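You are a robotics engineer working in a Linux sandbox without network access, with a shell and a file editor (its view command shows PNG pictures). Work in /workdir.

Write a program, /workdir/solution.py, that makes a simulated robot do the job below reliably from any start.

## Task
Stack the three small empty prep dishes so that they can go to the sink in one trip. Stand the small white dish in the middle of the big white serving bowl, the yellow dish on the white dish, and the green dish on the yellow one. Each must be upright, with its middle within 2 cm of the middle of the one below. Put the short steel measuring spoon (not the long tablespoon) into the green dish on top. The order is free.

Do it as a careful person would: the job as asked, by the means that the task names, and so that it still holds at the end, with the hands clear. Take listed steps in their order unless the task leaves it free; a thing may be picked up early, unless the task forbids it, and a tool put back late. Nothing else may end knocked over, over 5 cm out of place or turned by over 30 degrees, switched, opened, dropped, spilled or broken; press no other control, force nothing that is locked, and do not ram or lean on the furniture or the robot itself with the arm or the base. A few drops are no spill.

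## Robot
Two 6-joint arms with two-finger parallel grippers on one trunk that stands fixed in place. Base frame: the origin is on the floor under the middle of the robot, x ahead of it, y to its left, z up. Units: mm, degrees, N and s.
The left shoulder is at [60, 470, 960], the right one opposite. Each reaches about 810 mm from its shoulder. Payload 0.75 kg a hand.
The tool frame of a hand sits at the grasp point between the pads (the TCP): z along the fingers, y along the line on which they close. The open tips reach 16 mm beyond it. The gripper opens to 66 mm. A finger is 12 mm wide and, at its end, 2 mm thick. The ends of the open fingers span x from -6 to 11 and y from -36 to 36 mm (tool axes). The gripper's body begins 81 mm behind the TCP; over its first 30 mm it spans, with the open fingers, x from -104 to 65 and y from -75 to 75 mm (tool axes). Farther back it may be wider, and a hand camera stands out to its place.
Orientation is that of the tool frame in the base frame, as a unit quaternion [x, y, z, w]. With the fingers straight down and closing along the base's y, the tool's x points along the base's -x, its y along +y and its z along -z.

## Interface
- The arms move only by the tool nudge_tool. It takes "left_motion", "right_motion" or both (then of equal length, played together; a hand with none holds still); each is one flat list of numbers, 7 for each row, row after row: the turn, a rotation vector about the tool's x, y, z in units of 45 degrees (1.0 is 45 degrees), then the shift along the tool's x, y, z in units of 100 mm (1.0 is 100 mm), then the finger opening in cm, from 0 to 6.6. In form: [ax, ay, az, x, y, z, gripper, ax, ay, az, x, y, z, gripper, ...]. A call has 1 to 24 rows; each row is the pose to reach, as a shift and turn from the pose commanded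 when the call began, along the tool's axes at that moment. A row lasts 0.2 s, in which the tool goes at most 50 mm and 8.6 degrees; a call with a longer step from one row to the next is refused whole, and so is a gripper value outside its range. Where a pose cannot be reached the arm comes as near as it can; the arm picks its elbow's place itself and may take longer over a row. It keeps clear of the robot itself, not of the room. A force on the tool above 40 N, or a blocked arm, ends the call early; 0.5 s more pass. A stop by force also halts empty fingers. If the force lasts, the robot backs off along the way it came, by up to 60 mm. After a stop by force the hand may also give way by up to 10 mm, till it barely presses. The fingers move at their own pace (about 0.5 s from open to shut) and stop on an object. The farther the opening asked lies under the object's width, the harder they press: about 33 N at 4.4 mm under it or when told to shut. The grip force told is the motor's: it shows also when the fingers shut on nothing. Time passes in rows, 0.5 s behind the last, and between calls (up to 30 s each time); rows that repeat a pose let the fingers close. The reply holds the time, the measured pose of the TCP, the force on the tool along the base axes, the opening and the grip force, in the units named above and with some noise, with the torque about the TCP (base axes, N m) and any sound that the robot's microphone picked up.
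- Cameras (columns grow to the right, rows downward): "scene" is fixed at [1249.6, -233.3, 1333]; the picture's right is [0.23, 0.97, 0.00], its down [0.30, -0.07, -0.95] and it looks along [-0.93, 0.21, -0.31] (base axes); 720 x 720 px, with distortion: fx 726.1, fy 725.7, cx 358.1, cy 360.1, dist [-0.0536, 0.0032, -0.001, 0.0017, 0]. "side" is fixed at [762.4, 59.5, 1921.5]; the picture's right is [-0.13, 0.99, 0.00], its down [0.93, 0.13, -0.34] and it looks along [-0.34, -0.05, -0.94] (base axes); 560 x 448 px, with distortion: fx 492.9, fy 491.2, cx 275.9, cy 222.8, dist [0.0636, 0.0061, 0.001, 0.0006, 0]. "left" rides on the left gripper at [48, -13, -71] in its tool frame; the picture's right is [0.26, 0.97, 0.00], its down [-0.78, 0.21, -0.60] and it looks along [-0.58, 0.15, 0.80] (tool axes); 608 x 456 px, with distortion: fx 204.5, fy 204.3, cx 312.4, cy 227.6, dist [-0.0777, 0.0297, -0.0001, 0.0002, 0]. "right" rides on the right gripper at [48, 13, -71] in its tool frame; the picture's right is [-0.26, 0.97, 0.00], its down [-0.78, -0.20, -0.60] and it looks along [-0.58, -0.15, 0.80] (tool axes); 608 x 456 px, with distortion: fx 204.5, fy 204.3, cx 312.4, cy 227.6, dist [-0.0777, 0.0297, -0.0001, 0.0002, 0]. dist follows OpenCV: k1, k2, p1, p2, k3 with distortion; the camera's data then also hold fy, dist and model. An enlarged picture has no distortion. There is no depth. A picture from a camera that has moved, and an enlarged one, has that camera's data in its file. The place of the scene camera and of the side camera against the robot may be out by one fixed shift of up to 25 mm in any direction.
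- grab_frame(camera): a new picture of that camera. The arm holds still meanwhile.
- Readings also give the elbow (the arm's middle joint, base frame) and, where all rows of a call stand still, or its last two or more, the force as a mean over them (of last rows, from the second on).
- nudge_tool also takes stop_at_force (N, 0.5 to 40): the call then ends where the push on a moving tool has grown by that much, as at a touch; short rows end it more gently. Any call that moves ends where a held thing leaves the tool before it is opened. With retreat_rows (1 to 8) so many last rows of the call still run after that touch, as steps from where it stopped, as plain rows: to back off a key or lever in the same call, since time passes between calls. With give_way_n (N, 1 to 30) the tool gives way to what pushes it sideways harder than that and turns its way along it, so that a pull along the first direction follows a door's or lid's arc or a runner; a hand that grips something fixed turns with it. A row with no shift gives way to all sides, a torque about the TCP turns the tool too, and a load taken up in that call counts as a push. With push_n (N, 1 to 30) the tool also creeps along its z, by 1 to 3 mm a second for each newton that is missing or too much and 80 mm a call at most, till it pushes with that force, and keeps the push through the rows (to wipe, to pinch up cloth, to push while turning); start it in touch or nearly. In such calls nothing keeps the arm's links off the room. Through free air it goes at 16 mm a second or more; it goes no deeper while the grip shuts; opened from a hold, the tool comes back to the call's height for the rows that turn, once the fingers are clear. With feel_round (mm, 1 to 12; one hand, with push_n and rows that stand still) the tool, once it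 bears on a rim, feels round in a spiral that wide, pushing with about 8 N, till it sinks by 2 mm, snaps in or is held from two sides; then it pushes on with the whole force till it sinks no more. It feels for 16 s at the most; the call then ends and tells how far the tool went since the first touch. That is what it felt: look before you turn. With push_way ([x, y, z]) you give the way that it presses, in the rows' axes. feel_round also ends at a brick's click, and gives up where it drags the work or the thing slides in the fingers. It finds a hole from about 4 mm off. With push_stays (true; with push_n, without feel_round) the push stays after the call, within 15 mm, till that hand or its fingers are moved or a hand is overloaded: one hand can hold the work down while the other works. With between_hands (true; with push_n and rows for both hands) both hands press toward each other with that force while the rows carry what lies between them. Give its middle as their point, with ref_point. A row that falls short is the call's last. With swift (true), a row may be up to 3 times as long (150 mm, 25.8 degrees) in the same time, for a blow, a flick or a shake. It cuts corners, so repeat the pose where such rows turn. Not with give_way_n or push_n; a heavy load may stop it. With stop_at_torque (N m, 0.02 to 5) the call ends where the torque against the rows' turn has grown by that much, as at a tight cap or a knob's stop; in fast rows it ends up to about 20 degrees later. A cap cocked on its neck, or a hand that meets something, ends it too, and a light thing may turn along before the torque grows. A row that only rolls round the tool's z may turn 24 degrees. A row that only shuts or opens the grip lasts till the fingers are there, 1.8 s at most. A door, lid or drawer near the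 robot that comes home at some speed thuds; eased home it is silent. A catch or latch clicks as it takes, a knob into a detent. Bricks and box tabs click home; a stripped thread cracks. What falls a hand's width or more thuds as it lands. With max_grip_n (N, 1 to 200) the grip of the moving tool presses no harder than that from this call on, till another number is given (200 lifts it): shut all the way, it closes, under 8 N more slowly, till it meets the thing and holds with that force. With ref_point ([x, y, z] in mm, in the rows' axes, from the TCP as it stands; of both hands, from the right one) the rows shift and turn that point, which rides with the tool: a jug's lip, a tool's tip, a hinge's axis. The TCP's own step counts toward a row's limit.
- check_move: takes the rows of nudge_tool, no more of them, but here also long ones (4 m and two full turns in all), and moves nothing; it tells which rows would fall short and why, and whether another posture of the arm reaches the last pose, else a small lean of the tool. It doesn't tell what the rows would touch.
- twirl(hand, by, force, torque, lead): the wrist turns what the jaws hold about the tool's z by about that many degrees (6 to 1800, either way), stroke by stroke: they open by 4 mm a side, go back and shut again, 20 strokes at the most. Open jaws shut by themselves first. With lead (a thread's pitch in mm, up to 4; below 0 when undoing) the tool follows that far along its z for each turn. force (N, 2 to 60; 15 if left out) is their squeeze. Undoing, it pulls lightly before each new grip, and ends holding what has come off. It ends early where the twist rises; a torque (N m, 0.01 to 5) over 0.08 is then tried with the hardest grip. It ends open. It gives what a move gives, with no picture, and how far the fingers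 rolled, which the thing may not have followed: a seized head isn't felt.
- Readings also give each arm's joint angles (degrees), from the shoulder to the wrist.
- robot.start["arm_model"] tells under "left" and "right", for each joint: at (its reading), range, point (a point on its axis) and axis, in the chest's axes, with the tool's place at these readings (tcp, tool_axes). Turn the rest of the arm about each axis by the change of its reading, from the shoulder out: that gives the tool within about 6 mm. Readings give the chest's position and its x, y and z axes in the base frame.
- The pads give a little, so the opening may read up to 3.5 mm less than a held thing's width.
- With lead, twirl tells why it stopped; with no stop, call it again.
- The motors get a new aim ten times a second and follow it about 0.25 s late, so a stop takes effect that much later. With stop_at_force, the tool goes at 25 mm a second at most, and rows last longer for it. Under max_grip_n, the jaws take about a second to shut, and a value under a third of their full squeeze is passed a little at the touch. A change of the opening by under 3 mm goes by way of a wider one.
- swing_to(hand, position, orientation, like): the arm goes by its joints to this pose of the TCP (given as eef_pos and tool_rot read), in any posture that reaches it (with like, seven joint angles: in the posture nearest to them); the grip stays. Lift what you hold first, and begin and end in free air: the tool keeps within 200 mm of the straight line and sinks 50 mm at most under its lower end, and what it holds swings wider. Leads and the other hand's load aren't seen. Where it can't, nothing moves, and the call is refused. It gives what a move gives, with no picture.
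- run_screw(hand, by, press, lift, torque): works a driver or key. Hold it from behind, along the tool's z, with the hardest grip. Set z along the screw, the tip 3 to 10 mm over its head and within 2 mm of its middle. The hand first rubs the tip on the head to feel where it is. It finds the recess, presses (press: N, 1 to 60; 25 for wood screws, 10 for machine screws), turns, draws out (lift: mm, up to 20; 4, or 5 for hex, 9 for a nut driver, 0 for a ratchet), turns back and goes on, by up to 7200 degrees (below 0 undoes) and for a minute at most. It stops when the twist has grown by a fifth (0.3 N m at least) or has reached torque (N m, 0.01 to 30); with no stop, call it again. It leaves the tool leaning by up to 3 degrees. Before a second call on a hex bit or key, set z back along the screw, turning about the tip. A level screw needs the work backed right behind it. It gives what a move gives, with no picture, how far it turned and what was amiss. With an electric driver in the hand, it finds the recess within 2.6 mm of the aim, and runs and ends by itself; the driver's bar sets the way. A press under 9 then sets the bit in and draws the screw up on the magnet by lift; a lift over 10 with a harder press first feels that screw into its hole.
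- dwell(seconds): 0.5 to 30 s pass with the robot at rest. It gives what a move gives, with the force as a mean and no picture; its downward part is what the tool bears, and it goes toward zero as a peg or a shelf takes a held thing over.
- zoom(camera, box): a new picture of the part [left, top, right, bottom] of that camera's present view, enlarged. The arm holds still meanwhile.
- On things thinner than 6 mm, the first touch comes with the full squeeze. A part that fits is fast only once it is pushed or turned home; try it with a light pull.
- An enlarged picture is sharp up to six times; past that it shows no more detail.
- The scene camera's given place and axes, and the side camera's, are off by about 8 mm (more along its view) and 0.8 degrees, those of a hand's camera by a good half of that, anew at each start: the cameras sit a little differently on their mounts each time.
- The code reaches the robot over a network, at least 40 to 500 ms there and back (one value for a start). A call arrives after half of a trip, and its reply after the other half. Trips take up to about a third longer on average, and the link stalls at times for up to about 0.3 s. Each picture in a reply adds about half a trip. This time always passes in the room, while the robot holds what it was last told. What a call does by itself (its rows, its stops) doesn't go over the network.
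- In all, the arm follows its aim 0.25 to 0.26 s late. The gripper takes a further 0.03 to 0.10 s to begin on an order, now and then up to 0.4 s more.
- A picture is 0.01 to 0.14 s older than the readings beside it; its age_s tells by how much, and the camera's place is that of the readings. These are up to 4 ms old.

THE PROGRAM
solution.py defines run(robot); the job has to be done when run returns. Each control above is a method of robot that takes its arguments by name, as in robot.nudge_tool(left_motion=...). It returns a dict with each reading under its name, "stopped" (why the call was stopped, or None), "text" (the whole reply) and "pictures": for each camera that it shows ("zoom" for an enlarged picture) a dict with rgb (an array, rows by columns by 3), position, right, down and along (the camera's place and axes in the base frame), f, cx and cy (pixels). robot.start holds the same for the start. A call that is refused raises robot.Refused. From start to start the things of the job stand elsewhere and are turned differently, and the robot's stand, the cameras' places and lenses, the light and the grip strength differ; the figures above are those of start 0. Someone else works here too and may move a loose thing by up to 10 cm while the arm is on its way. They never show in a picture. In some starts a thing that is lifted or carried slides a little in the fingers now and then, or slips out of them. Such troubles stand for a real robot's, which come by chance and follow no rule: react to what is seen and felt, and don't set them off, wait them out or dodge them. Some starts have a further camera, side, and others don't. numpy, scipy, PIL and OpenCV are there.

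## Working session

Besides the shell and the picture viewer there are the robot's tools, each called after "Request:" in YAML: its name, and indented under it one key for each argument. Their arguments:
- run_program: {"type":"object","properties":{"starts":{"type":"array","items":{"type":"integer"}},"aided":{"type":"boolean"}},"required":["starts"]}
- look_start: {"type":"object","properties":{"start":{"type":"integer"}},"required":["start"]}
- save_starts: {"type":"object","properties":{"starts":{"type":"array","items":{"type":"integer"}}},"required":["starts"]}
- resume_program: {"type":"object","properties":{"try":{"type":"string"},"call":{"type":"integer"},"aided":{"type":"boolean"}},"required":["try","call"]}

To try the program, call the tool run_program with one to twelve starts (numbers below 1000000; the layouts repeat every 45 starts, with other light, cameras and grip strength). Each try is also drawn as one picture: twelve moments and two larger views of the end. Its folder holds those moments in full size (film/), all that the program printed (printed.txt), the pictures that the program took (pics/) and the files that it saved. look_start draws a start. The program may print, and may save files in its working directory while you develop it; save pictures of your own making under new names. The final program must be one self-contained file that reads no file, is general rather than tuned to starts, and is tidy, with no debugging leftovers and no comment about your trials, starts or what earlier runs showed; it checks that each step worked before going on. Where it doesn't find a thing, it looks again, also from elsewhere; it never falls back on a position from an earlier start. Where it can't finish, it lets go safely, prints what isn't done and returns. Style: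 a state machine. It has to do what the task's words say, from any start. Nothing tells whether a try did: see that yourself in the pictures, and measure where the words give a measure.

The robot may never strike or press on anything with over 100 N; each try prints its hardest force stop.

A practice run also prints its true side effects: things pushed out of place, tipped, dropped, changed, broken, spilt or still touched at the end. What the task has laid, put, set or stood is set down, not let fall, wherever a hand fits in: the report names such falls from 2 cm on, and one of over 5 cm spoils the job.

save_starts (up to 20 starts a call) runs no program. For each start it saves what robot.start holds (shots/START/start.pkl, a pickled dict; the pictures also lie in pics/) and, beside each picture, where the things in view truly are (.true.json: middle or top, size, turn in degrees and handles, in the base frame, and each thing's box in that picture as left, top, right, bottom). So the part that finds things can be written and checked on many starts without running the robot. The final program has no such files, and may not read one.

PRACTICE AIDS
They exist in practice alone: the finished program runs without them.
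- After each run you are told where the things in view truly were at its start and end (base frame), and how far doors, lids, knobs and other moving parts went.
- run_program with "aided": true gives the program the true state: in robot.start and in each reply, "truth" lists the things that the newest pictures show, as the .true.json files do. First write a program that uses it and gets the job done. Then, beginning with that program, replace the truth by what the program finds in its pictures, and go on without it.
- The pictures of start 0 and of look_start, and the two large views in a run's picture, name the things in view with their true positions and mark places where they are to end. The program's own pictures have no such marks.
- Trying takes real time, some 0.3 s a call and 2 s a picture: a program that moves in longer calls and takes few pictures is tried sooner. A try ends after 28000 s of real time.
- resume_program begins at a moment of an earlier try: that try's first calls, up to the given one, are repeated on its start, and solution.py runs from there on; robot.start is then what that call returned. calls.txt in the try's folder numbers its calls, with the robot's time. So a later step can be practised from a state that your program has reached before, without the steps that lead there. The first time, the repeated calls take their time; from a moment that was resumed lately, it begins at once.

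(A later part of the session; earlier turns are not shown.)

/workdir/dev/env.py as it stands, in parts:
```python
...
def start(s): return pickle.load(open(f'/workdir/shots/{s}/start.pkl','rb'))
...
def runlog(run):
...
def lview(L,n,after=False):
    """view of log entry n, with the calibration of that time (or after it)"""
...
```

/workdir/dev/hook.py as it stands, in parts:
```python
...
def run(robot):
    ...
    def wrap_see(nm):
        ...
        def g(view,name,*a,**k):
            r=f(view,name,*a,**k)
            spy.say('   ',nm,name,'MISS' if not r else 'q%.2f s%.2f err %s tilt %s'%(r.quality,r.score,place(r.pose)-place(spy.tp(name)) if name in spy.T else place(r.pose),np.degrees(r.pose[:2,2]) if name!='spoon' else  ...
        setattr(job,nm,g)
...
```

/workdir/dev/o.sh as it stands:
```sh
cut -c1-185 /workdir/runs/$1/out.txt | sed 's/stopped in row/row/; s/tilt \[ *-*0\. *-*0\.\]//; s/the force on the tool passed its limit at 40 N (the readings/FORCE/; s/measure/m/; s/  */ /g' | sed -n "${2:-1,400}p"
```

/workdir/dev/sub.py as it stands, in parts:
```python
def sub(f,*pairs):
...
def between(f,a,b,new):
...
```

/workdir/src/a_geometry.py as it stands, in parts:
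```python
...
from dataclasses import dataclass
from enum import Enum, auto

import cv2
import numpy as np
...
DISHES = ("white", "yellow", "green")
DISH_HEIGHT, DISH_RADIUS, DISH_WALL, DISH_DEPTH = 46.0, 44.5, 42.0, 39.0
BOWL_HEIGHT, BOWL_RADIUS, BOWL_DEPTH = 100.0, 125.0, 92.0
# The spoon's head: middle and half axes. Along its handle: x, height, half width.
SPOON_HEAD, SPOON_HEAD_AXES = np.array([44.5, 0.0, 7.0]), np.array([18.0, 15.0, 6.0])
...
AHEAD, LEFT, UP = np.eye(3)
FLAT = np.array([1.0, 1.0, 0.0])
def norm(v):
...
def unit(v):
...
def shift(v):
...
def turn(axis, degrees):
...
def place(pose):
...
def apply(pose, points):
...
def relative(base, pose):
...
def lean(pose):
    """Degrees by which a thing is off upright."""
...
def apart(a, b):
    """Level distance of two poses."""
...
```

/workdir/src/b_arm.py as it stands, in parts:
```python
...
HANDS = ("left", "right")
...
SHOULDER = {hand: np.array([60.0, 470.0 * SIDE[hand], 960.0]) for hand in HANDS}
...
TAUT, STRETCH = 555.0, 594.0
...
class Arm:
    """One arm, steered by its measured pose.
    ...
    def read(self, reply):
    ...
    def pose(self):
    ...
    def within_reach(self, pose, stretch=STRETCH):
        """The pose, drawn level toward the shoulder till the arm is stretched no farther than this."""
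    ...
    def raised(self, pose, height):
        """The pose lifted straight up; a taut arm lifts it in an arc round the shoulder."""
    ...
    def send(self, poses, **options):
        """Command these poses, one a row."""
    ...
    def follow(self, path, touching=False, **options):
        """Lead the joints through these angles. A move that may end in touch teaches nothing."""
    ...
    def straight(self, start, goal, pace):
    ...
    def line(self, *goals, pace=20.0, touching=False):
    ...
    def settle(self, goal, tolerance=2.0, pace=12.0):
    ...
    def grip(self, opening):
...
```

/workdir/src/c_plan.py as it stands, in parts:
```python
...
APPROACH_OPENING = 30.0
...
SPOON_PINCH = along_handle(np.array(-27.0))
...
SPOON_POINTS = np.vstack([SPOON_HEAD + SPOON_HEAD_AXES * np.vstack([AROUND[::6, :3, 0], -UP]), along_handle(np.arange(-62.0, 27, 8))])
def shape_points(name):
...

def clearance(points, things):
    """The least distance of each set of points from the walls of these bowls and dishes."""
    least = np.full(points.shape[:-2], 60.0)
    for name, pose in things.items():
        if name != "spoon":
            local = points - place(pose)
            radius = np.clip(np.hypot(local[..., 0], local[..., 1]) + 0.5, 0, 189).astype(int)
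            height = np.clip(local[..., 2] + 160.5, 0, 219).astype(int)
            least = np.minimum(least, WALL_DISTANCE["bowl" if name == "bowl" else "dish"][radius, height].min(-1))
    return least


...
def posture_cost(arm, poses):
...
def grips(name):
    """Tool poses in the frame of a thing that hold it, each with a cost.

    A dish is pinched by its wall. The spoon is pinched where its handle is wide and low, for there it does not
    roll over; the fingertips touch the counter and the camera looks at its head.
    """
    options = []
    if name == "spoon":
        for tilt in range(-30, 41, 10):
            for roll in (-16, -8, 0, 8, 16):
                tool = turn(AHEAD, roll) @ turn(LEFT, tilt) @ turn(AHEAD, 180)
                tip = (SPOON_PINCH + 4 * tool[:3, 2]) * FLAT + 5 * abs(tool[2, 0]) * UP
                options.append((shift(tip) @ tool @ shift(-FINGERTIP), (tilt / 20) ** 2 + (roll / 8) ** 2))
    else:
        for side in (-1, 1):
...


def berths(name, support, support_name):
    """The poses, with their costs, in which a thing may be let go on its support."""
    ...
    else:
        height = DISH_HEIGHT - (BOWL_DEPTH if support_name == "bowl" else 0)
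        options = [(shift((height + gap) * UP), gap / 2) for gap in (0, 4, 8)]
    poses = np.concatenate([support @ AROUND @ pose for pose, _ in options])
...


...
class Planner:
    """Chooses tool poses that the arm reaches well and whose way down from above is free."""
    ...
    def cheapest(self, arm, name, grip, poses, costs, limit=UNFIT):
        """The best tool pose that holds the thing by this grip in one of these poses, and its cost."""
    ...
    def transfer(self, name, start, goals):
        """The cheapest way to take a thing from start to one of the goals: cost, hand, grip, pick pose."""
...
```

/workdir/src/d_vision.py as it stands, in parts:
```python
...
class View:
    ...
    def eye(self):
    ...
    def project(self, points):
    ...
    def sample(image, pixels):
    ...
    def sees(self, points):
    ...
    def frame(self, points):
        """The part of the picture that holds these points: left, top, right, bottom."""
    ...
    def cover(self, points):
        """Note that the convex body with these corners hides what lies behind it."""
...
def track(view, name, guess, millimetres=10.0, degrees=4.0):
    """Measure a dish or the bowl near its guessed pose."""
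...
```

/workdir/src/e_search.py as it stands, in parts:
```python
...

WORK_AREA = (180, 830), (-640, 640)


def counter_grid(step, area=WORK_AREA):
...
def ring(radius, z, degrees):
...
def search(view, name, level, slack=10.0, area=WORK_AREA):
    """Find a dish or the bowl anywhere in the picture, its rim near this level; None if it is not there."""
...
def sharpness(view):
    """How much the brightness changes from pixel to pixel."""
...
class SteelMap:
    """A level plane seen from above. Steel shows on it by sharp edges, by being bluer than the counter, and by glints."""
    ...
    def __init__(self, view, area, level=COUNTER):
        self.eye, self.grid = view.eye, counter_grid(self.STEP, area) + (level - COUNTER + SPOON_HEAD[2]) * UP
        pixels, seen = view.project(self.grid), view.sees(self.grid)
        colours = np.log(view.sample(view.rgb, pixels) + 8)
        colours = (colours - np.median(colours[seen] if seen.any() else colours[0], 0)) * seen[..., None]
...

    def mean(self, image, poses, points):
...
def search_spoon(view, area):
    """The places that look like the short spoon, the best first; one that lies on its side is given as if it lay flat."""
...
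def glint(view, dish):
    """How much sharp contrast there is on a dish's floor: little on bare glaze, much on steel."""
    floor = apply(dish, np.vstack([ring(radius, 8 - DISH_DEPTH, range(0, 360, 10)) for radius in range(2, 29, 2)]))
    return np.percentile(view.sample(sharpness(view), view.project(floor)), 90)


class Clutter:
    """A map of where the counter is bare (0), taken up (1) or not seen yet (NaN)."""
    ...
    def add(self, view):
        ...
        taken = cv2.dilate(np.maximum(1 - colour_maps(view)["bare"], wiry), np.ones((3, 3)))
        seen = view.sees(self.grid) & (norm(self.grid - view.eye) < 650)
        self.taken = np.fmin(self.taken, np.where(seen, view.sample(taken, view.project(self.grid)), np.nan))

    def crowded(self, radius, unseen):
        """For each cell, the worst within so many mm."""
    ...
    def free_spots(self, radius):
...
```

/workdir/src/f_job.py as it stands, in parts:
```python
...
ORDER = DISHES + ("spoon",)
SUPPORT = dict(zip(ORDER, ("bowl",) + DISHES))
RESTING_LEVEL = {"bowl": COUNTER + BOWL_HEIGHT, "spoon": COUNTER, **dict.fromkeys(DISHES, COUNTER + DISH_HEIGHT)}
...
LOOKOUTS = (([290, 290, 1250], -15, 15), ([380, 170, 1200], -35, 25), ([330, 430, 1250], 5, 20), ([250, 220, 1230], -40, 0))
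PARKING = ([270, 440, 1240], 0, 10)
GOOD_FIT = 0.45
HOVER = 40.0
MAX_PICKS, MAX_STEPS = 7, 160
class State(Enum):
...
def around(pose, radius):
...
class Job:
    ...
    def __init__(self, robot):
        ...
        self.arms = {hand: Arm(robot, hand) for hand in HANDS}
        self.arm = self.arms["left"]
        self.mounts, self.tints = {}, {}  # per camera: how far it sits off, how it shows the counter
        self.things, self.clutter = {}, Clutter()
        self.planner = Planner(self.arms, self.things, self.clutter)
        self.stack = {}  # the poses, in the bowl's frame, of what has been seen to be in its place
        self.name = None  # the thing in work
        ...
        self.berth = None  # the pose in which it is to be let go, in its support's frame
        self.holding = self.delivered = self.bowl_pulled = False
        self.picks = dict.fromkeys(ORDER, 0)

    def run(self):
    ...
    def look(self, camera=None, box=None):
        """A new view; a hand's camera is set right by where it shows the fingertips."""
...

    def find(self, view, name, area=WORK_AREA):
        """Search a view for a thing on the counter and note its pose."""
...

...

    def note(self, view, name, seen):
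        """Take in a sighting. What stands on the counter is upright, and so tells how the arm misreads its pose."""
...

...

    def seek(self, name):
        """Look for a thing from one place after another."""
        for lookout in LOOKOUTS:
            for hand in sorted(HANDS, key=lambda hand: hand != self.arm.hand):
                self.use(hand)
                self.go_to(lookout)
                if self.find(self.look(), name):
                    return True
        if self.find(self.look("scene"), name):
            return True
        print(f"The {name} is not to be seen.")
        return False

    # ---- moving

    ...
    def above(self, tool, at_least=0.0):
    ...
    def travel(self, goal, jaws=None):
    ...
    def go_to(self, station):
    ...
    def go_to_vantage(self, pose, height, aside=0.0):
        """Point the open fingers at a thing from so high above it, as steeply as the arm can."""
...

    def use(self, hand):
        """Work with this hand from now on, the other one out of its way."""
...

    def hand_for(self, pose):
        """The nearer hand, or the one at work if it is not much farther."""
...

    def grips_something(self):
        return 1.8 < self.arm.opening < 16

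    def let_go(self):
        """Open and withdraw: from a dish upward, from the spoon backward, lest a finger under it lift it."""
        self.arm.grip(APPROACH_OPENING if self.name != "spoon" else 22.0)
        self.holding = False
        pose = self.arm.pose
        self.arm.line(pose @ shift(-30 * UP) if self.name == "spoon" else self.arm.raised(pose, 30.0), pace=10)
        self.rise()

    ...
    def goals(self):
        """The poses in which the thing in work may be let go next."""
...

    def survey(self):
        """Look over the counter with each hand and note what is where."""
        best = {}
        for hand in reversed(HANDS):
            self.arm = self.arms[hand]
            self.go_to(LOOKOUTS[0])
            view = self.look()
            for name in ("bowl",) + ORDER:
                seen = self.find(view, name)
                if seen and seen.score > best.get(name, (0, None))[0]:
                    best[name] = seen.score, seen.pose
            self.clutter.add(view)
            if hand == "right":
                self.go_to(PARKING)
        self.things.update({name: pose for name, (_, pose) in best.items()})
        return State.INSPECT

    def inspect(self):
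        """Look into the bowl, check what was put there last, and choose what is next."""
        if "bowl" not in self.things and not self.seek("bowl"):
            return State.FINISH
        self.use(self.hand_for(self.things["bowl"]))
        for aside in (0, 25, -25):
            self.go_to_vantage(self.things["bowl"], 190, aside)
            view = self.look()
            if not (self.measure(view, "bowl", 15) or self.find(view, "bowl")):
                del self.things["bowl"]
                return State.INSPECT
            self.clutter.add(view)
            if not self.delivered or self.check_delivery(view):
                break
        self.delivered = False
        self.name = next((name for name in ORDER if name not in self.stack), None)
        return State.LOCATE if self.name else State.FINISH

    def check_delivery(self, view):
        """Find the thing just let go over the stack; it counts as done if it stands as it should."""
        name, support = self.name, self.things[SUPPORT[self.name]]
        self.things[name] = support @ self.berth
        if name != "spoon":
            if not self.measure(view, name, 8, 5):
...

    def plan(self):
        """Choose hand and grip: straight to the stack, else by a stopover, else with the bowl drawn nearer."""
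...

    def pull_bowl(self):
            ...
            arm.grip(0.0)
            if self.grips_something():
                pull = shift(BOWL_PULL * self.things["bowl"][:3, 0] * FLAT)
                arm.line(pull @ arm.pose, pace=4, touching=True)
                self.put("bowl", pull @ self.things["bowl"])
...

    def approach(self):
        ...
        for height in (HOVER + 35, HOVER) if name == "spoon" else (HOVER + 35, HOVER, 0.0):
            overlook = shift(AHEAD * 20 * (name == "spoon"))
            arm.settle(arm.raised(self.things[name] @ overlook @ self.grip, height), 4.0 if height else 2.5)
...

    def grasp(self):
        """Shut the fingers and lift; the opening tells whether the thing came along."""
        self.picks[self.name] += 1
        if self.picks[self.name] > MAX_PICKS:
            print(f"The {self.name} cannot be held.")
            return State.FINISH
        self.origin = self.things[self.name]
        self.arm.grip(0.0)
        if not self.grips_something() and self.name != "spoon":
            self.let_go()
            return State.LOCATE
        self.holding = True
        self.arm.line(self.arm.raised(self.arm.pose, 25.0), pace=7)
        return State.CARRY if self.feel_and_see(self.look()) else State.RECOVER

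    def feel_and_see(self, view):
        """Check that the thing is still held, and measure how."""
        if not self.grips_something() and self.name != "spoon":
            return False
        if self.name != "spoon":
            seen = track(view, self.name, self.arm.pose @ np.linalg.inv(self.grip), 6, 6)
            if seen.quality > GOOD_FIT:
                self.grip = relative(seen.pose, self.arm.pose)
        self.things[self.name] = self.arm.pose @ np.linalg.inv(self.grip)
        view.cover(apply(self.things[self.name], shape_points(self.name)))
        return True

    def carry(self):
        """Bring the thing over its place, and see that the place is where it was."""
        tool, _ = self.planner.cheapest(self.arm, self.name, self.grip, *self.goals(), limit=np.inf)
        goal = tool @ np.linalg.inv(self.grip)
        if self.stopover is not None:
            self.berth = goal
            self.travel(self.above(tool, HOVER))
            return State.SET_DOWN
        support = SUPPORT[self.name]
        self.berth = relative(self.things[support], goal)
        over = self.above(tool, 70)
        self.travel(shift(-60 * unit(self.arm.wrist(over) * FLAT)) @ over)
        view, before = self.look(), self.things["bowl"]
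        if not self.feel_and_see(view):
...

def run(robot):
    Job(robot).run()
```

```bash
cd /workdir; cat > /tmp/e.py <<'E'
exec(open('/workdir/dev/sub.py').read())
sub('src/e_search.py','pixels, seen = view.project(self.grid), view.sees(self.grid)\n        colours = np.log','pixels, seen = view.project(self.grid), view.sees(self.grid) & (norm(self.grid - view.eye) < CLEAR_SIGHT)\n        colours = np.log',
'(norm(self.grid - view.eye) < 650)','(norm(self.grid - view.eye) < CLEAR_SIGHT)',
'WORK_AREA = (180, 830), (-640, 640)\n','WORK_AREA = (180, 830), (-640, 640)\nCLEAR_SIGHT = 680.0  # how far a hand\'s camera shows small things well\n',
'''    return np.percentile(view.sample(sharpness(view), view.project(floor)), 90)
''','''    at_rim = floor + (view.eye - floor) * (dish[2, 3] - floor[:, 2:]) / (view.eye[2] - floor[:, 2:])
    shown = view.sees(floor) & (norm(at_rim - place(dish)) < DISH_WALL - 8)
    return np.percentile(view.sample(sharpness(view), view.project(floor))[shown], 90) if shown.mean() > 0.4 else 0.0
''')
J='src/f_job.py'
sub(J,'''PARKING = (''','''SEARCH_ROUND = [(hand, lookout) for lookout in LOOKOUTS for hand in ("right", "left")]
PARKING = (''',
'''GOOD_FIT = 0.45
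''','''GOOD_FIT, SPOON_FIT, STEEL_GLINT = 0.45, 0.43, 0.085
''',
'''        self.holding = self.delivered''','''        self.window = None  # a view past the held thing, and the tool's pose at that time
        self.searches = {name: cycle(SEARCH_ROUND) for name in RESTING_LEVEL}
        self.holding = self.delivered''')
sub('src/a_geometry.py','from enum import Enum, auto\n','from enum import Enum, auto\nfrom itertools import cycle, islice\n')
between(J,'    def find(self','    def note(self','''    def zoom(self, view, pose, radius):
        return self.look(view.arm.hand, view.frame(apply(shift(place(pose)), ring(radius, 0, range(0, 360, 30)))))

    def find(self, view, name):
        """Search a view for a thing on the counter and note its pose."""
        if name != "spoon":
            seen = search(view, name, RESTING_LEVEL[name], 10 if view.arm else 20)
            return seen and self.note(view, name, seen)
        tried = []
        for guess in search_spoon(view, WORK_AREA):
            if guess.score > 0.25 and len(tried) < 3 and all(apart(guess.pose, pose) > 60 for pose in tried):
                tried.append(guess.pose)
                for seen in search_spoon(self.zoom(view, guess.pose, 125), around(guess.pose, 130))[:1]:
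                    if seen.score > SPOON_FIT:
                        return self.note(view, name, seen)
        return None

    def measure(self, view, name, millimetres=10.0, degrees=4.0):
        """Measure a thing afresh near where it is known to be."""
        known = self.things[name]
        if name != "spoon":
            seen = track(view, name, known, millimetres, degrees)
            return self.note(view, name, seen) if seen.quality > GOOD_FIT else None
        for seen in search_spoon(view, around(known, 130)):
            if seen.score > 0.8 * SPOON_FIT and apart(seen.pose, known) < 25 and seen.pose[:3, 0] @ known[:3, 0] > 0.93:
                return self.note(view, name, seen)
        return None

''')
between(J,'    def seek(self','    # ---- moving','''    def seek(self, name):
        """Look for a thing from one place after another, going on from where the last search ended."""
        for hand, lookout in islice(self.searches[name], len(SEARCH_ROUND)):
            self.use(hand)
            self.go_to(lookout)
            if self.find(self.look(), name) or (name != "spoon" and self.find(self.look("scene"), name)):
                return True
        print(f"The {name} is not to be seen.")
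        return False

''')
sub(J,'''    def use(self, hand):''','''    def outlooks(self, over):
        """Poses near this one, the best first, from which the held thing does not hide the bowl."""
        view, tool = self.window
        steps = np.mgrid[-160:161:40, -160:161:40, 0:61:60].reshape(3, -1).T
        turned = shift(place(over) + steps)[:, None] @ turn(UP, [0, -25, 25]) @ shift(-place(over)) @ over
        poses = self.arm.within_reach(turned.reshape(-1, 4, 4), TAUT)
        rim = apply(self.things["bowl"], ring(BOWL_RADIUS, 0, range(0, 360, 10)))
        shown = view.sees(apply(tool @ np.linalg.inv(poses), rim)).mean(1)
        detour = norm(place(poses) - place(over)) / 500 + norm(poses[:, :3, 1] - over[:3, 1]) / 5
        return poses[np.argsort(detour - np.minimum(shown, 0.8) + posture_cost(self.arm, poses) / 10)]

    def use(self, hand):''')
between(J,'    def grips_something','    def let_go','''    def grips_something(self):
        """The spoon's handle is so thin that only a picture tells."""
        return self.name == "spoon" or 1.8 < self.arm.opening < 16

''')
between(J,'    def survey(self','    def plan(self','''    def survey(self):
        """Look over the counter with each hand, and with the fixed camera for what they miss."""
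        best = {}
        for hand in ("right", "left"):
            self.use(hand, park=hand == "left")
            self.go_to(LOOKOUTS[0])
            view = self.look()
            for name in ("bowl",) + DISHES:
                seen = self.find(view, name)
                if seen and seen.score > best.get(name, (0, None))[0]:
                    best[name] = seen.score, seen.pose
            self.clutter.add(view)
        self.things.update({name: pose for name, (_, pose) in best.items()})
        missing = [name for name in ("bowl",) + DISHES if name not in best]
        view = missing and self.look("scene")
        for name in missing:
            self.find(view, name)
        return State.INSPECT

    def inspect(self):
        """Look into the bowl, check what was put there last, and choose what is next."""
        if "bowl" not in self.things and not self.seek("bowl"):
            return State.FINISH
        self.use(self.hand_for(self.things["bowl"]))
        while True:
            for aside in (0, 30, -30):
                self.go_to_vantage(self.things["bowl"], 190, aside)
                view = self.look()
                if not (self.measure(view, "bowl", 15) or self.find(view, "bowl")):
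                    del self.things["bowl"]
                    return State.INSPECT
                self.clutter.add(view)
                if self.confirm_top(view):
                    break
            else:
                self.stack.popitem()
                continue
            break
        self.name = next((name for name in ORDER if name not in self.stack), None)
        return State.LOCATE if self.name else State.FINISH

    def confirm_top(self, view):
        """See whether the topmost thing of the stack is there; a dish that stands badly is struck off."""
        dishes = [name for name in self.stack if name != "spoon"]
        if not dishes:
            return True
        name = dishes[-1]
        if not self.measure(view, name, 8, 5):
            return False
        self.stack[name] = relative(self.things["bowl"], self.things[name])
        off = relative(self.things[SUPPORT[name]] @ shift(SEAT[SUPPORT[name]] * UP), self.things[name])
        if norm(place(off) * FLAT) > 15 or abs(off[2, 3]) > 14 or lean(off) > 9:
            self.stack.pop("spoon", None)
            del self.stack[name]
        return "spoon" not in self.stack or glint(view, self.things[name]) > STEEL_GLINT

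    def locate(self):
        """Take a close look at the thing to be fetched."""
        name = self.name
        if name not in self.things and not self.seek(name):
            return State.FINISH
        self.use(self.hand_for(self.things[name]))
        for aside in (0, 35):
            self.go_to_vantage(self.things[name], 170, aside)
            view = self.look()
            found = (name != "spoon" and self.measure(view, name, 15)) or self.find(view, name)
            self.clutter.add(view)
            if found:
                return State.PLAN
        del self.things[name]
        return State.LOCATE

''')
sub(J,'self.use(hand, park=hand == "left")','self.use(hand)','self.arm = self.arms["left"]\n','self.arm = self.arms["right"]\n','self.holding = self.delivered = self.bowl_pulled','self.holding = self.bowl_pulled',
'''the poses, in the bowl's frame, of what has been seen to be in its place''','''the poses, in the bowl's frame, of what has been put in its place''',
'''                arm.line(pull @ arm.pose, pace=4, touching=True)''','''                arm.follow(arm.straight(arm.pose, pull @ arm.pose, 4.0), touching=True)''',
'''            if self.grips_something():
                pull''','''            if arm.opening > 1.8:
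                pull''',
'''            if name == "spoon":
                self.things[name] = self.things[name] @ turn(AHEAD, -np.degrees(np.arctan2(*self.things[name][2, 1:3])))
''','','''shift(AHEAD * 20 * (name''','''shift(AHEAD * 24 * (name''')
sub('src/c_plan.py','''        height = DISH_HEIGHT - (BOWL_DEPTH if support_name == "bowl" else 0)
        options = [(shift((height + gap) * UP)''','''        options = [(shift((SEAT[support_name] + gap) * UP)''')
sub('src/a_geometry.py','''# The spoon's head''','''SEAT = {"bowl": DISH_HEIGHT - BOWL_DEPTH, **dict.fromkeys(DISHES, DISH_HEIGHT)}  # of a dish's rim over its support's
# The spoon's head''')
between(J,'    def grasp(self','def run(robot)','''    def grasp(self):
        """Shut the fingers, lift, and check that the thing came along."""
        name, arm = self.name, self.arm
        self.picks[name] += 1
        if self.picks[name] > MAX_PICKS:
            print(f"The {name} cannot be held.")
            return State.FINISH
        self.origin = self.things[name]
        arm.grip(0.0)
        self.holding = self.grips_something()
        if self.holding:
            arm.line(arm.raised(arm.pose, 25.0), pace=7)
            if name == "spoon" and arm.opening < 4:
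                self.holding = self.see_spoon_on_edge()
        if self.holding and self.feel_and_see(self.look()):
            return State.CARRY
        self.let_go()
        return State.LOCATE

    def see_spoon_on_edge(self):
        """Nearly shut fingers have either missed the spoon or turned it on edge, which swings its head aside."""
        self.arm.line(self.arm.raised(self.arm.pose, 40.0), pace=10)
        view, held = self.look(), self.arm.pose @ np.linalg.inv(self.grip)
        poses = (held @ shift(SPOON_PINCH) @ turn(UP, np.arange(-24, 25, 3))[:, None] @ turn(AHEAD, [-90, 90])
                 @ shift(-SPOON_PINCH)).reshape(-1, 4, 4)
        match = SteelMap(view, around(held, 130), held[2, 3]).match(poses)
        if any(seen.score > max(match.max(), SPOON_FIT) for seen in search_spoon(view, around(self.origin, 130))):
            return False
        self.grip = relative(poses[match.argmax()], self.arm.pose)
        return True

    def feel_and_see(self, view):
        """Check that the thing is still held, and measure how."""
        if not self.grips_something():
            return False
        if self.name != "spoon":
            seen = track(view, self.name, self.arm.pose @ np.linalg.inv(self.grip), 6, 6)
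            if seen.quality > GOOD_FIT:
                self.grip = relative(seen.pose, self.arm.pose)
        self.things[self.name] = self.arm.pose @ np.linalg.inv(self.grip)
        for part in shape_parts(self.name):
            view.cover(apply(self.things[self.name], part))
        self.window = view, self.arm.pose
        return True

    def carry(self):
        """Bring the thing near its place and see that the bowl is still there; else it goes back where it was."""
        tool, _ = self.planner.cheapest(self.arm, self.name, self.grip, *self.goals(), limit=np.inf)
        goal = tool @ np.linalg.inv(self.grip)
        if self.stopover is not None:
            self.berth = goal
            self.travel(self.above(tool, HOVER))
            return State.SET_DOWN
        self.berth = relative(self.things[SUPPORT[self.name]], goal)
        before, outlooks = self.things["bowl"], self.outlooks(self.above(tool, 70))
        for _ in range(3):
            self.travel(outlooks[0])
            outlooks = outlooks[norm(place(outlooks) - place(outlooks[0])) > 60]
            view = self.look()
            if not self.feel_and_see(view):
                return State.RECOVER
            if self.measure(view, "bowl", 10, 3) or self.find(view, "bowl"):
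                return State.CARRY if apart(before, self.things["bowl"]) > 20 else State.SET_DOWN
        self.stopover = self.origin
        return State.CARRY

    def set_down(self):
        """Lower the thing onto its support, measuring both once more, and let go when it stands."""
        arm, name = self.arm, self.name
        support = SUPPORT[name] if self.stopover is None else None

        def goal(height):
            """The spoon's head enters the dish in the middle, and goes on to the far wall below the rim."""
            berth = self.things[support] @ self.berth if support else self.berth
            aside = 11 * unit(berth[:3, 0] * FLAT) * (name == "spoon" and height > 20)
            return arm.raised(shift(-aside) @ berth @ self.grip, height)

        near = 45.0 if name == "spoon" else 22.0
        self.travel(self.above(goal(0.0), near))
        arm.line(goal(near), pace=12)
        view = self.look()
        if not self.feel_and_see(view):
            return State.RECOVER
        if support:
            self.measure(view, support, 4, 2)
        arm.settle(goal(near - 8), pace=5)
        arm.line(goal(6.0), pace=6)
        arm.line(goal(-3.0), pace=3, touching=True)
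        self.things[name] = goal(0.0) @ np.linalg.inv(self.grip)
        if support:
            self.stack[name] = relative(self.things["bowl"], self.things[name])
        self.let_go()
        return State.INSPECT

    def recover(self):
        """After a stop or a lost hold: go on with what is still held, else look for it again."""
        self.arm.send([self.arm.command] * 2)
        if self.holding and self.feel_and_see(self.look()):
            return State.CARRY
        if self.holding or self.name in self.things and self.name not in self.stack:
            self.things[self.name] = shift(place(self.things[self.name]) * FLAT + RESTING_LEVEL[self.name] * UP)
        self.let_go()
        return State.INSPECT

    def finish(self):
        """Put down what is still held, take the hands away and tell how things stand."""
        with suppress(Stopped, self.robot.Refused):
            if self.holding:
                self.stopover = self.origin
                self.carry()
                self.set_down()
        for _ in range(3):
            with suppress(Stopped, self.robot.Refused):
                self.go_to(PARKING)
                break
        missing = [name for name in ORDER if name not in self.stack]
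        print("Not in place: " + ", ".join(missing) if missing else "The dishes are stacked and the spoon is in the green one.")


''')
sub('src/c_plan.py','''def clearance(points''','''def shape_parts(name):
    """The shape in convex pieces."""
    return np.split(SPOON_POINTS, [13]) if name == "spoon" else [shape_points(name)]


def clearance(points''')
sub(J,'''        self.arm.grip(APPROACH_OPENING if self.name != "spoon" else 22.0)
        self.holding = False
''','''        self.holding = False
        self.arm.grip(APPROACH_OPENING if self.name != "spoon" else 22.0)
''')
E
python /tmp/e.py; sed -i "s/r.quality,r.score,place/r.quality,r.score,place/" dev/hook.py; cat > /tmp/v.py <<'E'
exec(open('/workdir/dev/env.py').read())
sh=0
L,M=runlog('011_start7'); e=L[-1]; print({k:place(v) for k,v in e['things'].items()})
class R: start=start(0)
arms={h:Arm(R,h) for h in HANDS}; C=Clutter()
for x in L:
    if x['call']=='grab_frame' and x['state'] in('SURVEY','INSPECT','LOCATE'): C.add(lview(L,x['n']))
cv2.imwrite('/tmp/a.png',cv2.resize(np.hstack([np.nan_to_num(C.taken,nan=.5),C.crowded(60,1.)])*255,None,fx=2.5,fy=2.5))
T=e['things']; pl=Planner(arms,T,C); print(len(C.free_spots(60)))
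for d in (0,6,12,25):
    B=shift(d*unit(SHOULDER['right']-place(T['bowl']))*FLAT)@T['bowl']; pl.things={**T,'bowl':B}
    print(d,norm((place(B)-SHOULDER['right'])*FLAT),[ (lambda r:(round(r[0],1),r[1]))(pl.transfer('white',shift([400,y,956]),berths('white',B,'bowl'))) for y in (-250,100)])
E
python /tmp/v.py; sh dev/o.sh 011_start7 8,40
```

```text
{'bowl': array([ 571.3,  -50.8, 1010.9]), 'green': array([ 743.4, -253.1,  956.2]), 'spoon': array([ 600., -349.,  910.]), 'white': array([579.8, 332.6, 956.5]), 'yellow': array([610.3, 199.4, 952.7])}
2088
0 661.1575080881271 [(np.float64(4.5), 'right'), (np.float64(6.7), 'right')]
6 655.1752341607552 [(np.float64(3.5), 'right'), (np.float64(6.3), 'right')]
12 649.1929602333831 [(np.float64(2.9), 'right'), (np.float64(5.8), 'right')]
25 636.2313667240771 [(np.float64(1.8), 'right'), (np.float64(5.2), 'right')]
7 find green MISS 
8 t14 SURVEY None left -> INSPECT open 65.9 
10 m bowl q0.94 s0.76 err [ 0.9 -0.7 -0.6] [ 4.1 -3.6 0.7]
10 t20 INSPECT white left -> LOCATE open 65.9 [585.0, 335.0, 933.0] tilt 0
12 m white q0.95 s0.86 err [-6.5 -2.4 1.8] [-0. -3.8 0.1]
12 t24 LOCATE white left -> PLAN open 65.9 [585.0, 335.0, 933.0] tilt 0
12 t24 PLAN white left -> PULL_BOWL open 65.9 [585.0, 335.0, 933.0] tilt 0
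16 m bowl q0.95 s0.71 err [1. 6.8 0.4] [-2.4 0.9 2. ]
25 t53 PULL_BOWL white right -> INSPECT open 29.6 [585.0, 335.0, 933.0] tilt 0
27 m bowl q0.97 s0.82 err [-0.7 6.2 0.9] [-4.6 1.3 2.3]
27 t57 INSPECT white right -> LOCATE open 65.6 [585.0, 335.0, 933.0] tilt 0
30 m white q0.93 s0.85 err [-5.2 -2.4 0.5] [-1.2 -3.8 -0.2]
30 t66 LOCATE white left -> PLAN open 65.9 [585.0, 335.0, 933.0] tilt 0
30 t66 PLAN white left -> FINISH open 65.9 [585.0, 335.0, 933.0] tilt 0
31 t74 FINISH white left -> None open 65.9 [585.0, 335.0, 933.0] tilt 0[ WARN:0@0.687] global loadsave.cpp:1063 imwrite_ Unsupported depth image for selected encoder is fallbacked to CV_8U.
```

View /tmp/a.png

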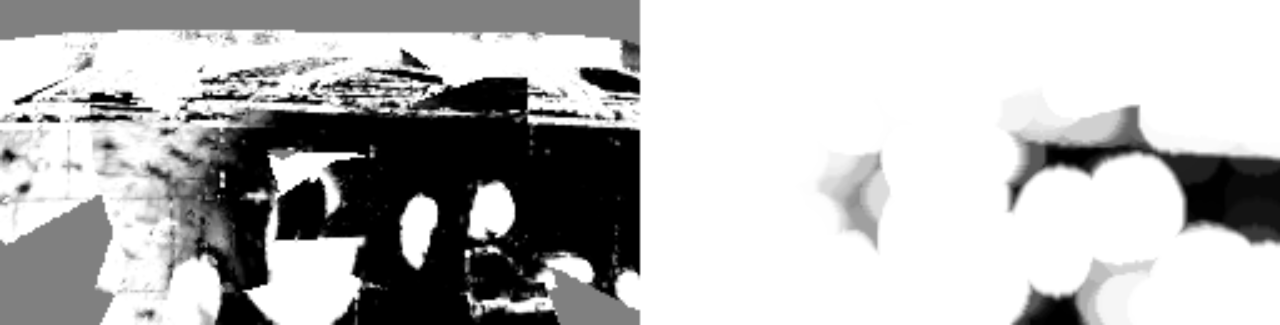

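```bash
cd /workdir; ls; ls dev src; wc -l src/*; cat dev/build.sh; cat src/a_geometry.py src/b_arm.py
```

```text
dev
pics
runs
shots
solution.py
src
src_ctx2
start0
dev:
arm0.py
build.sh
env.py
exp1.py
exp2.py
exp3.py
exp_collect.py
exp_spoon.py
exp_truthspoon.py
hook.py
kin.py
lay.py
mont.py
o.sh
rsp2.py
sp.py
sp2.py
spdata.py
sub.py
t1.py
tab.py
tplan.py
tsp.py
tsp2.py
vis.py
vsp2.py

src:
a_geometry.py
b_arm.py
c_plan.py
d_vision.py
e_search.py
f_job.py
  108 src/a_geometry.py
  214 src/b_arm.py
  167 src/c_plan.py
  194 src/d_vision.py
  213 src/e_search.py
  511 src/f_job.py
 1407 total
cd /workdir; cat src/[a-f]_*.py > solution.py
if [ "$1" = dev ]; then cat dev/hook.py >> solution.py; [ -n "$2" ] && cat dev/$2.py >> solution.py; fi
python -c "import solution"
"""Stack the white, yellow and green dish in the serving bowl and put the measuring spoon on top.

Lengths are in mm and poses are 4 x 4 matrices in the base frame. The frame of a dish or of the bowl
sits in the middle of its rim with z up; that of the spoon sits under its middle, x toward its head.
"""
from contextlib import suppress
from dataclasses import dataclass
from enum import Enum, auto
from itertools import cycle, islice

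import cv2
import numpy as np
from scipy.spatial import cKDTree
from scipy.spatial.transform import Rotation

# ------------------------------------------------------------------------------------------ things

COUNTER = 910.0
DISHES = ("white", "yellow", "green")
DISH_HEIGHT, DISH_RADIUS, DISH_WALL, DISH_DEPTH = 46.0, 44.5, 42.0, 39.0
BOWL_HEIGHT, BOWL_RADIUS, BOWL_DEPTH = 100.0, 125.0, 92.0
SEAT = {"bowl": DISH_HEIGHT - BOWL_DEPTH, **dict.fromkeys(DISHES, DISH_HEIGHT)}  # of a dish's rim over its support's
# The spoon's head: middle and half axes. Along its handle: x, height, half width.
SPOON_HEAD, SPOON_HEAD_AXES = np.array([44.5, 0.0, 7.0]), np.array([18.0, 15.0, 6.0])
SPOON_HANDLE = np.array([[-62, 1.5, 3], [-52, 3.5, 5.5], [-35, 8, 4.8], [-20, 12.5, 3.8], [3, 17.5, 2.7], [15, 16, 2.8], [27, 10.5, 4]])
# Radius and height of the middle of the wall.
BOWL_SECTION = np.array([[122.5, -3], [117.5, -25], [109.5, -45], [98, -62], [82, -77], [65, -89], [48, -95], [0, -95]])
DISH_SECTION = np.array([[42, -3], [40, -43], [0, -43]])

# ---------------------------------------------------------------------------------------- geometry

AHEAD, LEFT, UP = np.eye(3)
FLAT = np.array([1.0, 1.0, 0.0])


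def norm(v):
    return np.linalg.norm(v, axis=-1)


def unit(v):
    return v / np.maximum(norm(v), 1e-9)[..., None]


def shift(v):
    pose = np.tile(np.eye(4), np.shape(v)[:-1] + (1, 1))
    pose[..., :3, 3] = v
    return pose


def spin(vector):
    """The turn by a rotation vector in radians."""
    pose = shift(np.zeros(np.shape(vector)))
    pose[..., :3, :3] = Rotation.from_rotvec(vector).as_matrix()
    return pose


def turn(axis, degrees):
    return spin(np.multiply.outer(np.radians(degrees), axis))


def place(pose):
    return pose[..., :3, 3]


def apply(pose, points):
    return points @ np.swapaxes(pose[..., :3, :3], -1, -2) + pose[..., None, :3, 3]


def relative(base, pose):
    return np.linalg.inv(base) @ pose


def twist(start, end):
    """The shift and the rotation vector, in base axes, that lead from one pose to another."""
    return np.r_[place(end) - place(start), Rotation.from_matrix(end[:3, :3] @ start[:3, :3].T).as_rotvec()]


def moved(pose, step):
    """The pose shifted and turned about its own origin by a twist."""
    result = spin(step[..., 3:]) @ pose
    result[..., :3, 3] = place(pose) + step[..., :3]
    return result


def lean(pose):
    """Degrees by which a thing is off upright."""
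    return np.degrees(np.arccos(np.clip(pose[2, 2], -1, 1)))


def righting(pose):
    """The rotation vector that stands a thing upright."""
    return unit(np.cross(pose[:3, 2], UP)) * np.radians(lean(pose))


def apart(a, b):
    """Level distance of two poses."""
    return norm((place(a) - place(b)) * FLAT)


def along_handle(x):
    """Points on the middle line of the spoon's handle."""
    return np.stack([x, 0 * x, np.interp(x, *SPOON_HANDLE.T[:2])], -1)


def bearing(v):
    return np.degrees(np.arctan2(v[..., 1], v[..., 0]))


# --------------------------------------------------------------------------------------------- arm

HANDS = ("left", "right")
SIDE = {"left": 1, "right": -1}
SHOULDER = {hand: np.array([60.0, 470.0 * SIDE[hand], 960.0]) for hand in HANDS}
UPPER_ARM, FOREARM, HAND_LENGTH = np.array([60.0, 0.0, 300.0]), 300.0, 199.7
FINGERTIP = np.array([3.5, 0.0, 16.0])
# From shoulder to wrist. Beyond TAUT, friction reads as a large force if shoulder and elbow turn against each other.
TAUT, STRETCH = 555.0, 594.0
JOINT_AXES = np.array([UP, LEFT, LEFT, UP, LEFT, UP])
JOINT_RANGE = np.radians([[-170, -98, 14, -168, 15, -172], [170, 67, 172, 168, 121, 172]])
WIDE_OPEN = 66.0


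def wrist_for(hand, pose):
    return place(pose) - HAND_LENGTH * pose[..., :3, 2] - SHOULDER[hand]


def joints_for(hand, pose):
    """Joint angles, elbow up, for one tool pose or many."""
    w = wrist_for(hand, pose)
    upper, kink = norm(UPPER_ARM), np.arctan2(UPPER_ARM[0], UPPER_ARM[2])
    bend = np.arccos(np.clip((norm(w) ** 2 - upper ** 2 - FOREARM ** 2) / (2 * upper * FOREARM), -1, 1))
    yaw = np.arctan2(w[..., 1], w[..., 0])
    pitch = np.arctan2(norm(w * FLAT), w[..., 2]) - np.arctan2(FOREARM * np.sin(bend), upper + FOREARM * np.cos(bend))
    m = turn(LEFT, -np.degrees(pitch + bend)) @ turn(UP, -np.degrees(yaw)) @ pose
    return np.stack([yaw, pitch - kink, bend + kink, np.arctan2(m[..., 1, 2], m[..., 0, 2]),
                     np.arccos(np.clip(m[..., 2, 2], -1, 1)), np.arctan2(m[..., 2, 1], -m[..., 2, 0])], -1)


def pose_for(hand, joints):
    """The tool pose at these joint angles, and its Jacobian."""
    pose, frames = shift(SHOULDER[hand]), []
    links = np.array([0 * UP, UPPER_ARM, FOREARM * UP, 0 * UP, 0 * UP, HAND_LENGTH * UP])
    for rotation, link in zip(spin(JOINT_AXES * joints[:, None]), shift(links)):
        frames.append(pose)
        pose = pose @ rotation @ link
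    axes = np.array([frame[:3, :3] @ axis for frame, axis in zip(frames, JOINT_AXES)])
    return pose, np.vstack([np.cross(axes, place(pose) - place(np.array(frames))).T, axes.T])


class Stopped(Exception):
    """The robot ended a move early."""


class Arm:
    """One arm, steered by its measured pose.

    Friction leaves each joint behind its command by some slack, to the side it came from. The command
    leads by that slack and by a steady offset; a Kalman filter learns both from where the moves end.
    The reading in turn is off the true pose by a twist, which is learnt from things that stand upright.
    """

    def __init__(self, robot, hand):
        self.robot, self.hand, self.shoulder = robot, hand, SHOULDER[hand]
        self.read(robot.start)
        self.command, self.jaws = self.reading, WIDE_OPEN
        slack = np.radians([0.12, 1.4, 0.55, 0.12, 0.25, 0.08])
        self.model = np.r_[np.zeros(6), slack]
        self.doubt = np.diag(np.r_[[6.0] * 3, [0.02] * 3, 0.3 * slack] ** 2)
        self.misreading, self.misgiving = np.zeros(6), np.diag([7, 0.05, 0.05]) ** 2

    def read(self, reply):
        self.reading = shift(np.array(reply[self.hand + "_eef_pos"], float))
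        self.reading[:3, :3] = Rotation.from_quat(reply[self.hand + "_tool_rot"]).as_matrix()
        self.opening = reply[self.hand + "_opening"]

    @property
    def pose(self):
        return moved(self.reading, self.misreading)

    def calibrate(self, seen, level):
        """Learn from a thing that is upright at this level; gives the change to all that the hand sees."""
        before = self.pose
        x, y, _ = place(seen.pose) - place(before)
        effect = np.array([[1, y, -x], [0, 1, 0], [0, 0, 1]])
        noise = 6 * seen.doubt[2:5, 2:5] + np.diag([2.5, 0.015, 0.015]) ** 2
        gain = self.misgiving @ effect.T @ np.linalg.inv(effect @ self.misgiving @ effect.T + noise)
        self.misreading[2:5] += gain @ np.r_[level - seen.pose[2, 3], righting(seen.pose)[:2]]
        self.misgiving -= gain @ effect @ self.misgiving
        return self.pose @ np.linalg.inv(before)

    # ---- reach

    def wrist(self, pose):
        return wrist_for(self.hand, moved(pose, -self.misreading))

    def joints(self, pose):
        return joints_for(self.hand, moved(pose, -self.misreading))

    def within_reach(self, pose, stretch=STRETCH):
        """The pose, drawn level toward the shoulder till the arm is stretched no farther than this."""
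        w = self.wrist(pose)
        excess = norm(w * FLAT) - np.sqrt(np.maximum(stretch ** 2 - w[..., 2] ** 2, 0))
        return shift(-unit(w * FLAT) * np.maximum(excess, 0)[..., None]) @ pose

    def raised(self, pose, height):
        """The pose lifted straight up; a taut arm lifts it in an arc round the shoulder."""
        return self.within_reach(shift(np.multiply.outer(height, UP)) @ pose, np.clip(norm(self.wrist(pose)), TAUT, STRETCH))

    # ---- steering

    def burden(self, pose):
        """How the slack of each joint grows with the arm's overhang."""
        return np.r_[1, max(norm((place(pose) - self.shoulder) * FLAT) / 600, 0.6), 1, 1, 1, 1]

    def send(self, poses, **options):
        """Command these poses, one a row."""
        for first in range(0, len(poses), 24):
            rows = []
            for pose in poses[first:first + 24]:
                step = twist(np.eye(4), relative(self.command, pose))
                rows += [*np.degrees(step[3:]) / 45, *step[:3] / 100, self.jaws / 10]
            reply = self.robot.nudge_tool(**{self.hand + "_motion": [float(value) for value in rows]}, **options)
            self.command = pose
            self.read(reply)
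            if reply["stopped"] or "out of reach" in reply["text"] or norm(place(pose) - place(self.reading)) > 70:
                self.command = self.reading
                self.doubt[:6, :6] += np.diag(np.r_[[8.0] * 3, [0.02] * 3] ** 2)
                raise Stopped(reply["stopped"] or "the arm fell short")

    def follow(self, path, touching=False, **options):
        """Lead the joints through these angles. A move that may end in touch teaches nothing."""
        start = last = joints_for(self.hand, self.reading)
        gap, jacobian = twist(self.reading, self.command), pose_for(self.hand, start)[1]
        slack = self.model[6:] * self.burden(self.reading)
        lead = np.clip(np.linalg.solve(jacobian, gap - self.model[:6]), -slack, slack)
        offset = twist(pose_for(self.hand, start + lead)[0], self.command)
        way, run, poses = np.zeros(6), np.zeros(6), [self.command]
        for joints in np.clip(path, *JOINT_RANGE):
            step = np.where(np.abs(joints - last) > np.radians(0.08), joints - last, 0)
            pose, urge = pose_for(self.hand, joints)[0], np.sign(step)
            if norm(wrist_for(self.hand, pose)) > TAUT + 2 and not urge[1:3].all():
                urge[1:3] = urge[1:3].sum()
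            run = np.where(urge * way < 0, 0, run) + np.abs(step)
            way, last = np.where(urge, urge, way), last + step
            lead = np.where(urge, way * self.model[6:] * self.burden(pose), lead)
            before = poses[-1]
            step = twist(before, moved(pose_for(self.hand, joints + lead)[0], offset))
            count = int(max(norm(step[:3]) / 45, np.degrees(norm(step[3:])) / 8)) + 1
            poses += [moved(before, step * (i + 1) / count) for i in range(count)]
        self.send(poses[1:] + poses[-1:], **options)
        if not touching:
            went = joints_for(self.hand, self.reading) - start
            self.learn(way * ((run > np.radians(0.5)) | (way * went > np.radians(0.15))), np.abs(went[:5]).max())

    def learn(self, way, distance):
        """Update offset and slack; a joint with no clear way may stand anywhere in its slack."""
        jacobian = pose_for(self.hand, joints_for(self.hand, self.reading))[1] * self.burden(self.reading)
        slack = self.model[6:]
        self.doubt += np.diag(np.r_[[0.5 + 12 * distance] * 3, [0.001 + 0.02 * distance] * 3,
                                    slack * (0.02 + 0.15 * distance)] ** 2)
        effect = np.hstack([np.eye(6), jacobian * way])
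        noise = jacobian @ np.diag((slack * np.where(way, 0.12, 1.0)) ** 2) @ jacobian.T
        noise += np.diag(np.r_[[0.3] * 3, [0.001] * 3] ** 2)
        gain = self.doubt @ effect.T @ np.linalg.inv(effect @ self.doubt @ effect.T + noise)
        self.model += gain @ (twist(self.reading, self.command) - effect @ self.model)
        self.model[6:] = np.clip(self.model[6:], 0, np.radians(2.5))
        self.doubt -= gain @ effect @ self.doubt
        self.misgiving += min(distance, 0.5) * np.diag([4, 0.02, 0.02]) ** 2

    @staticmethod
    def paces(start, goal, pace):
        """The shares of the way that are done after each row, at so many mm a row."""
        step = twist(start, goal)
        return np.linspace(0, 1, int(max(norm(step[:3]), 5 * np.degrees(norm(step[3:]))) / pace) + 2)[1:]

    def straight(self, start, goal, pace):
        return [self.joints(moved(start, twist(start, goal) * share)) for share in self.paces(start, goal, pace)]

    def leg(self, start, goal, pace):
        """Joint angles on a straight way; where the arm is taut, the one of shoulder and elbow that lifts goes first."""
        goal = self.within_reach(goal)
        if max(norm(self.wrist(start)), norm(self.wrist(goal))) < TAUT + 2:
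            return self.straight(start, goal, pace)
        joints = self.joints(goal)
        joints[1:3] = np.minimum(joints, self.joints(start))[1:3]
        corner = shift(wrist_for(self.hand, pose_for(self.hand, joints)[0]) - self.wrist(goal)) @ goal
        return [self.joints(a) + (self.joints(b) - self.joints(a)) * share
                for a, b in ((start, corner), (corner, goal)) for share in self.paces(a, b, pace)]

    def line(self, *goals, pace=20.0, touching=False):
        self.follow(sum((self.leg(start, goal, pace) for start, goal in zip((self.pose,) + goals, goals)), []), touching)

    def feel(self, goal):
        """Go slowly toward a goal, till the fingers touch something."""
        with suppress(Stopped):
            self.follow(self.straight(self.pose, goal, 2.0), touching=True, stop_at_force=4.0)

    def settle(self, goal, tolerance=2.0, pace=12.0):
        for _ in range(3):
            self.line(goal, pace=pace)
            if norm(place(goal) - place(self.pose)) < tolerance:
                break

    def swing(self, goal):
        """Go by the joints, which never winds the wrist up, and never dip under the lower end."""
        first, last = self.within_reach(self.pose, TAUT), self.within_reach(goal, TAUT)
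        start, end = self.joints(first), self.joints(last)
        count = int(np.degrees(np.abs(end - start) * [1.5, 1.5, 1, 1, 1, 0.7]).max() / 3.5) + 2
        floor, path = min(first[2, 3], last[2, 3]), []
        for share in (1 - np.cos(np.pi * np.arange(1, count + 1) / count)) / 2:
            joints = start + (end - start) * share
            pose = moved(pose_for(self.hand, joints)[0], self.misreading)
            if pose[2, 3] < floor - 2:
                joints = self.joints(self.raised(pose, floor - pose[2, 3]))
            path.append(joints)
        self.follow(self.leg(self.pose, first, 25.0) + path + self.leg(last, goal, 25.0))

    def grip(self, opening):
        self.jaws = opening
        self.send([self.command] * 4)
```

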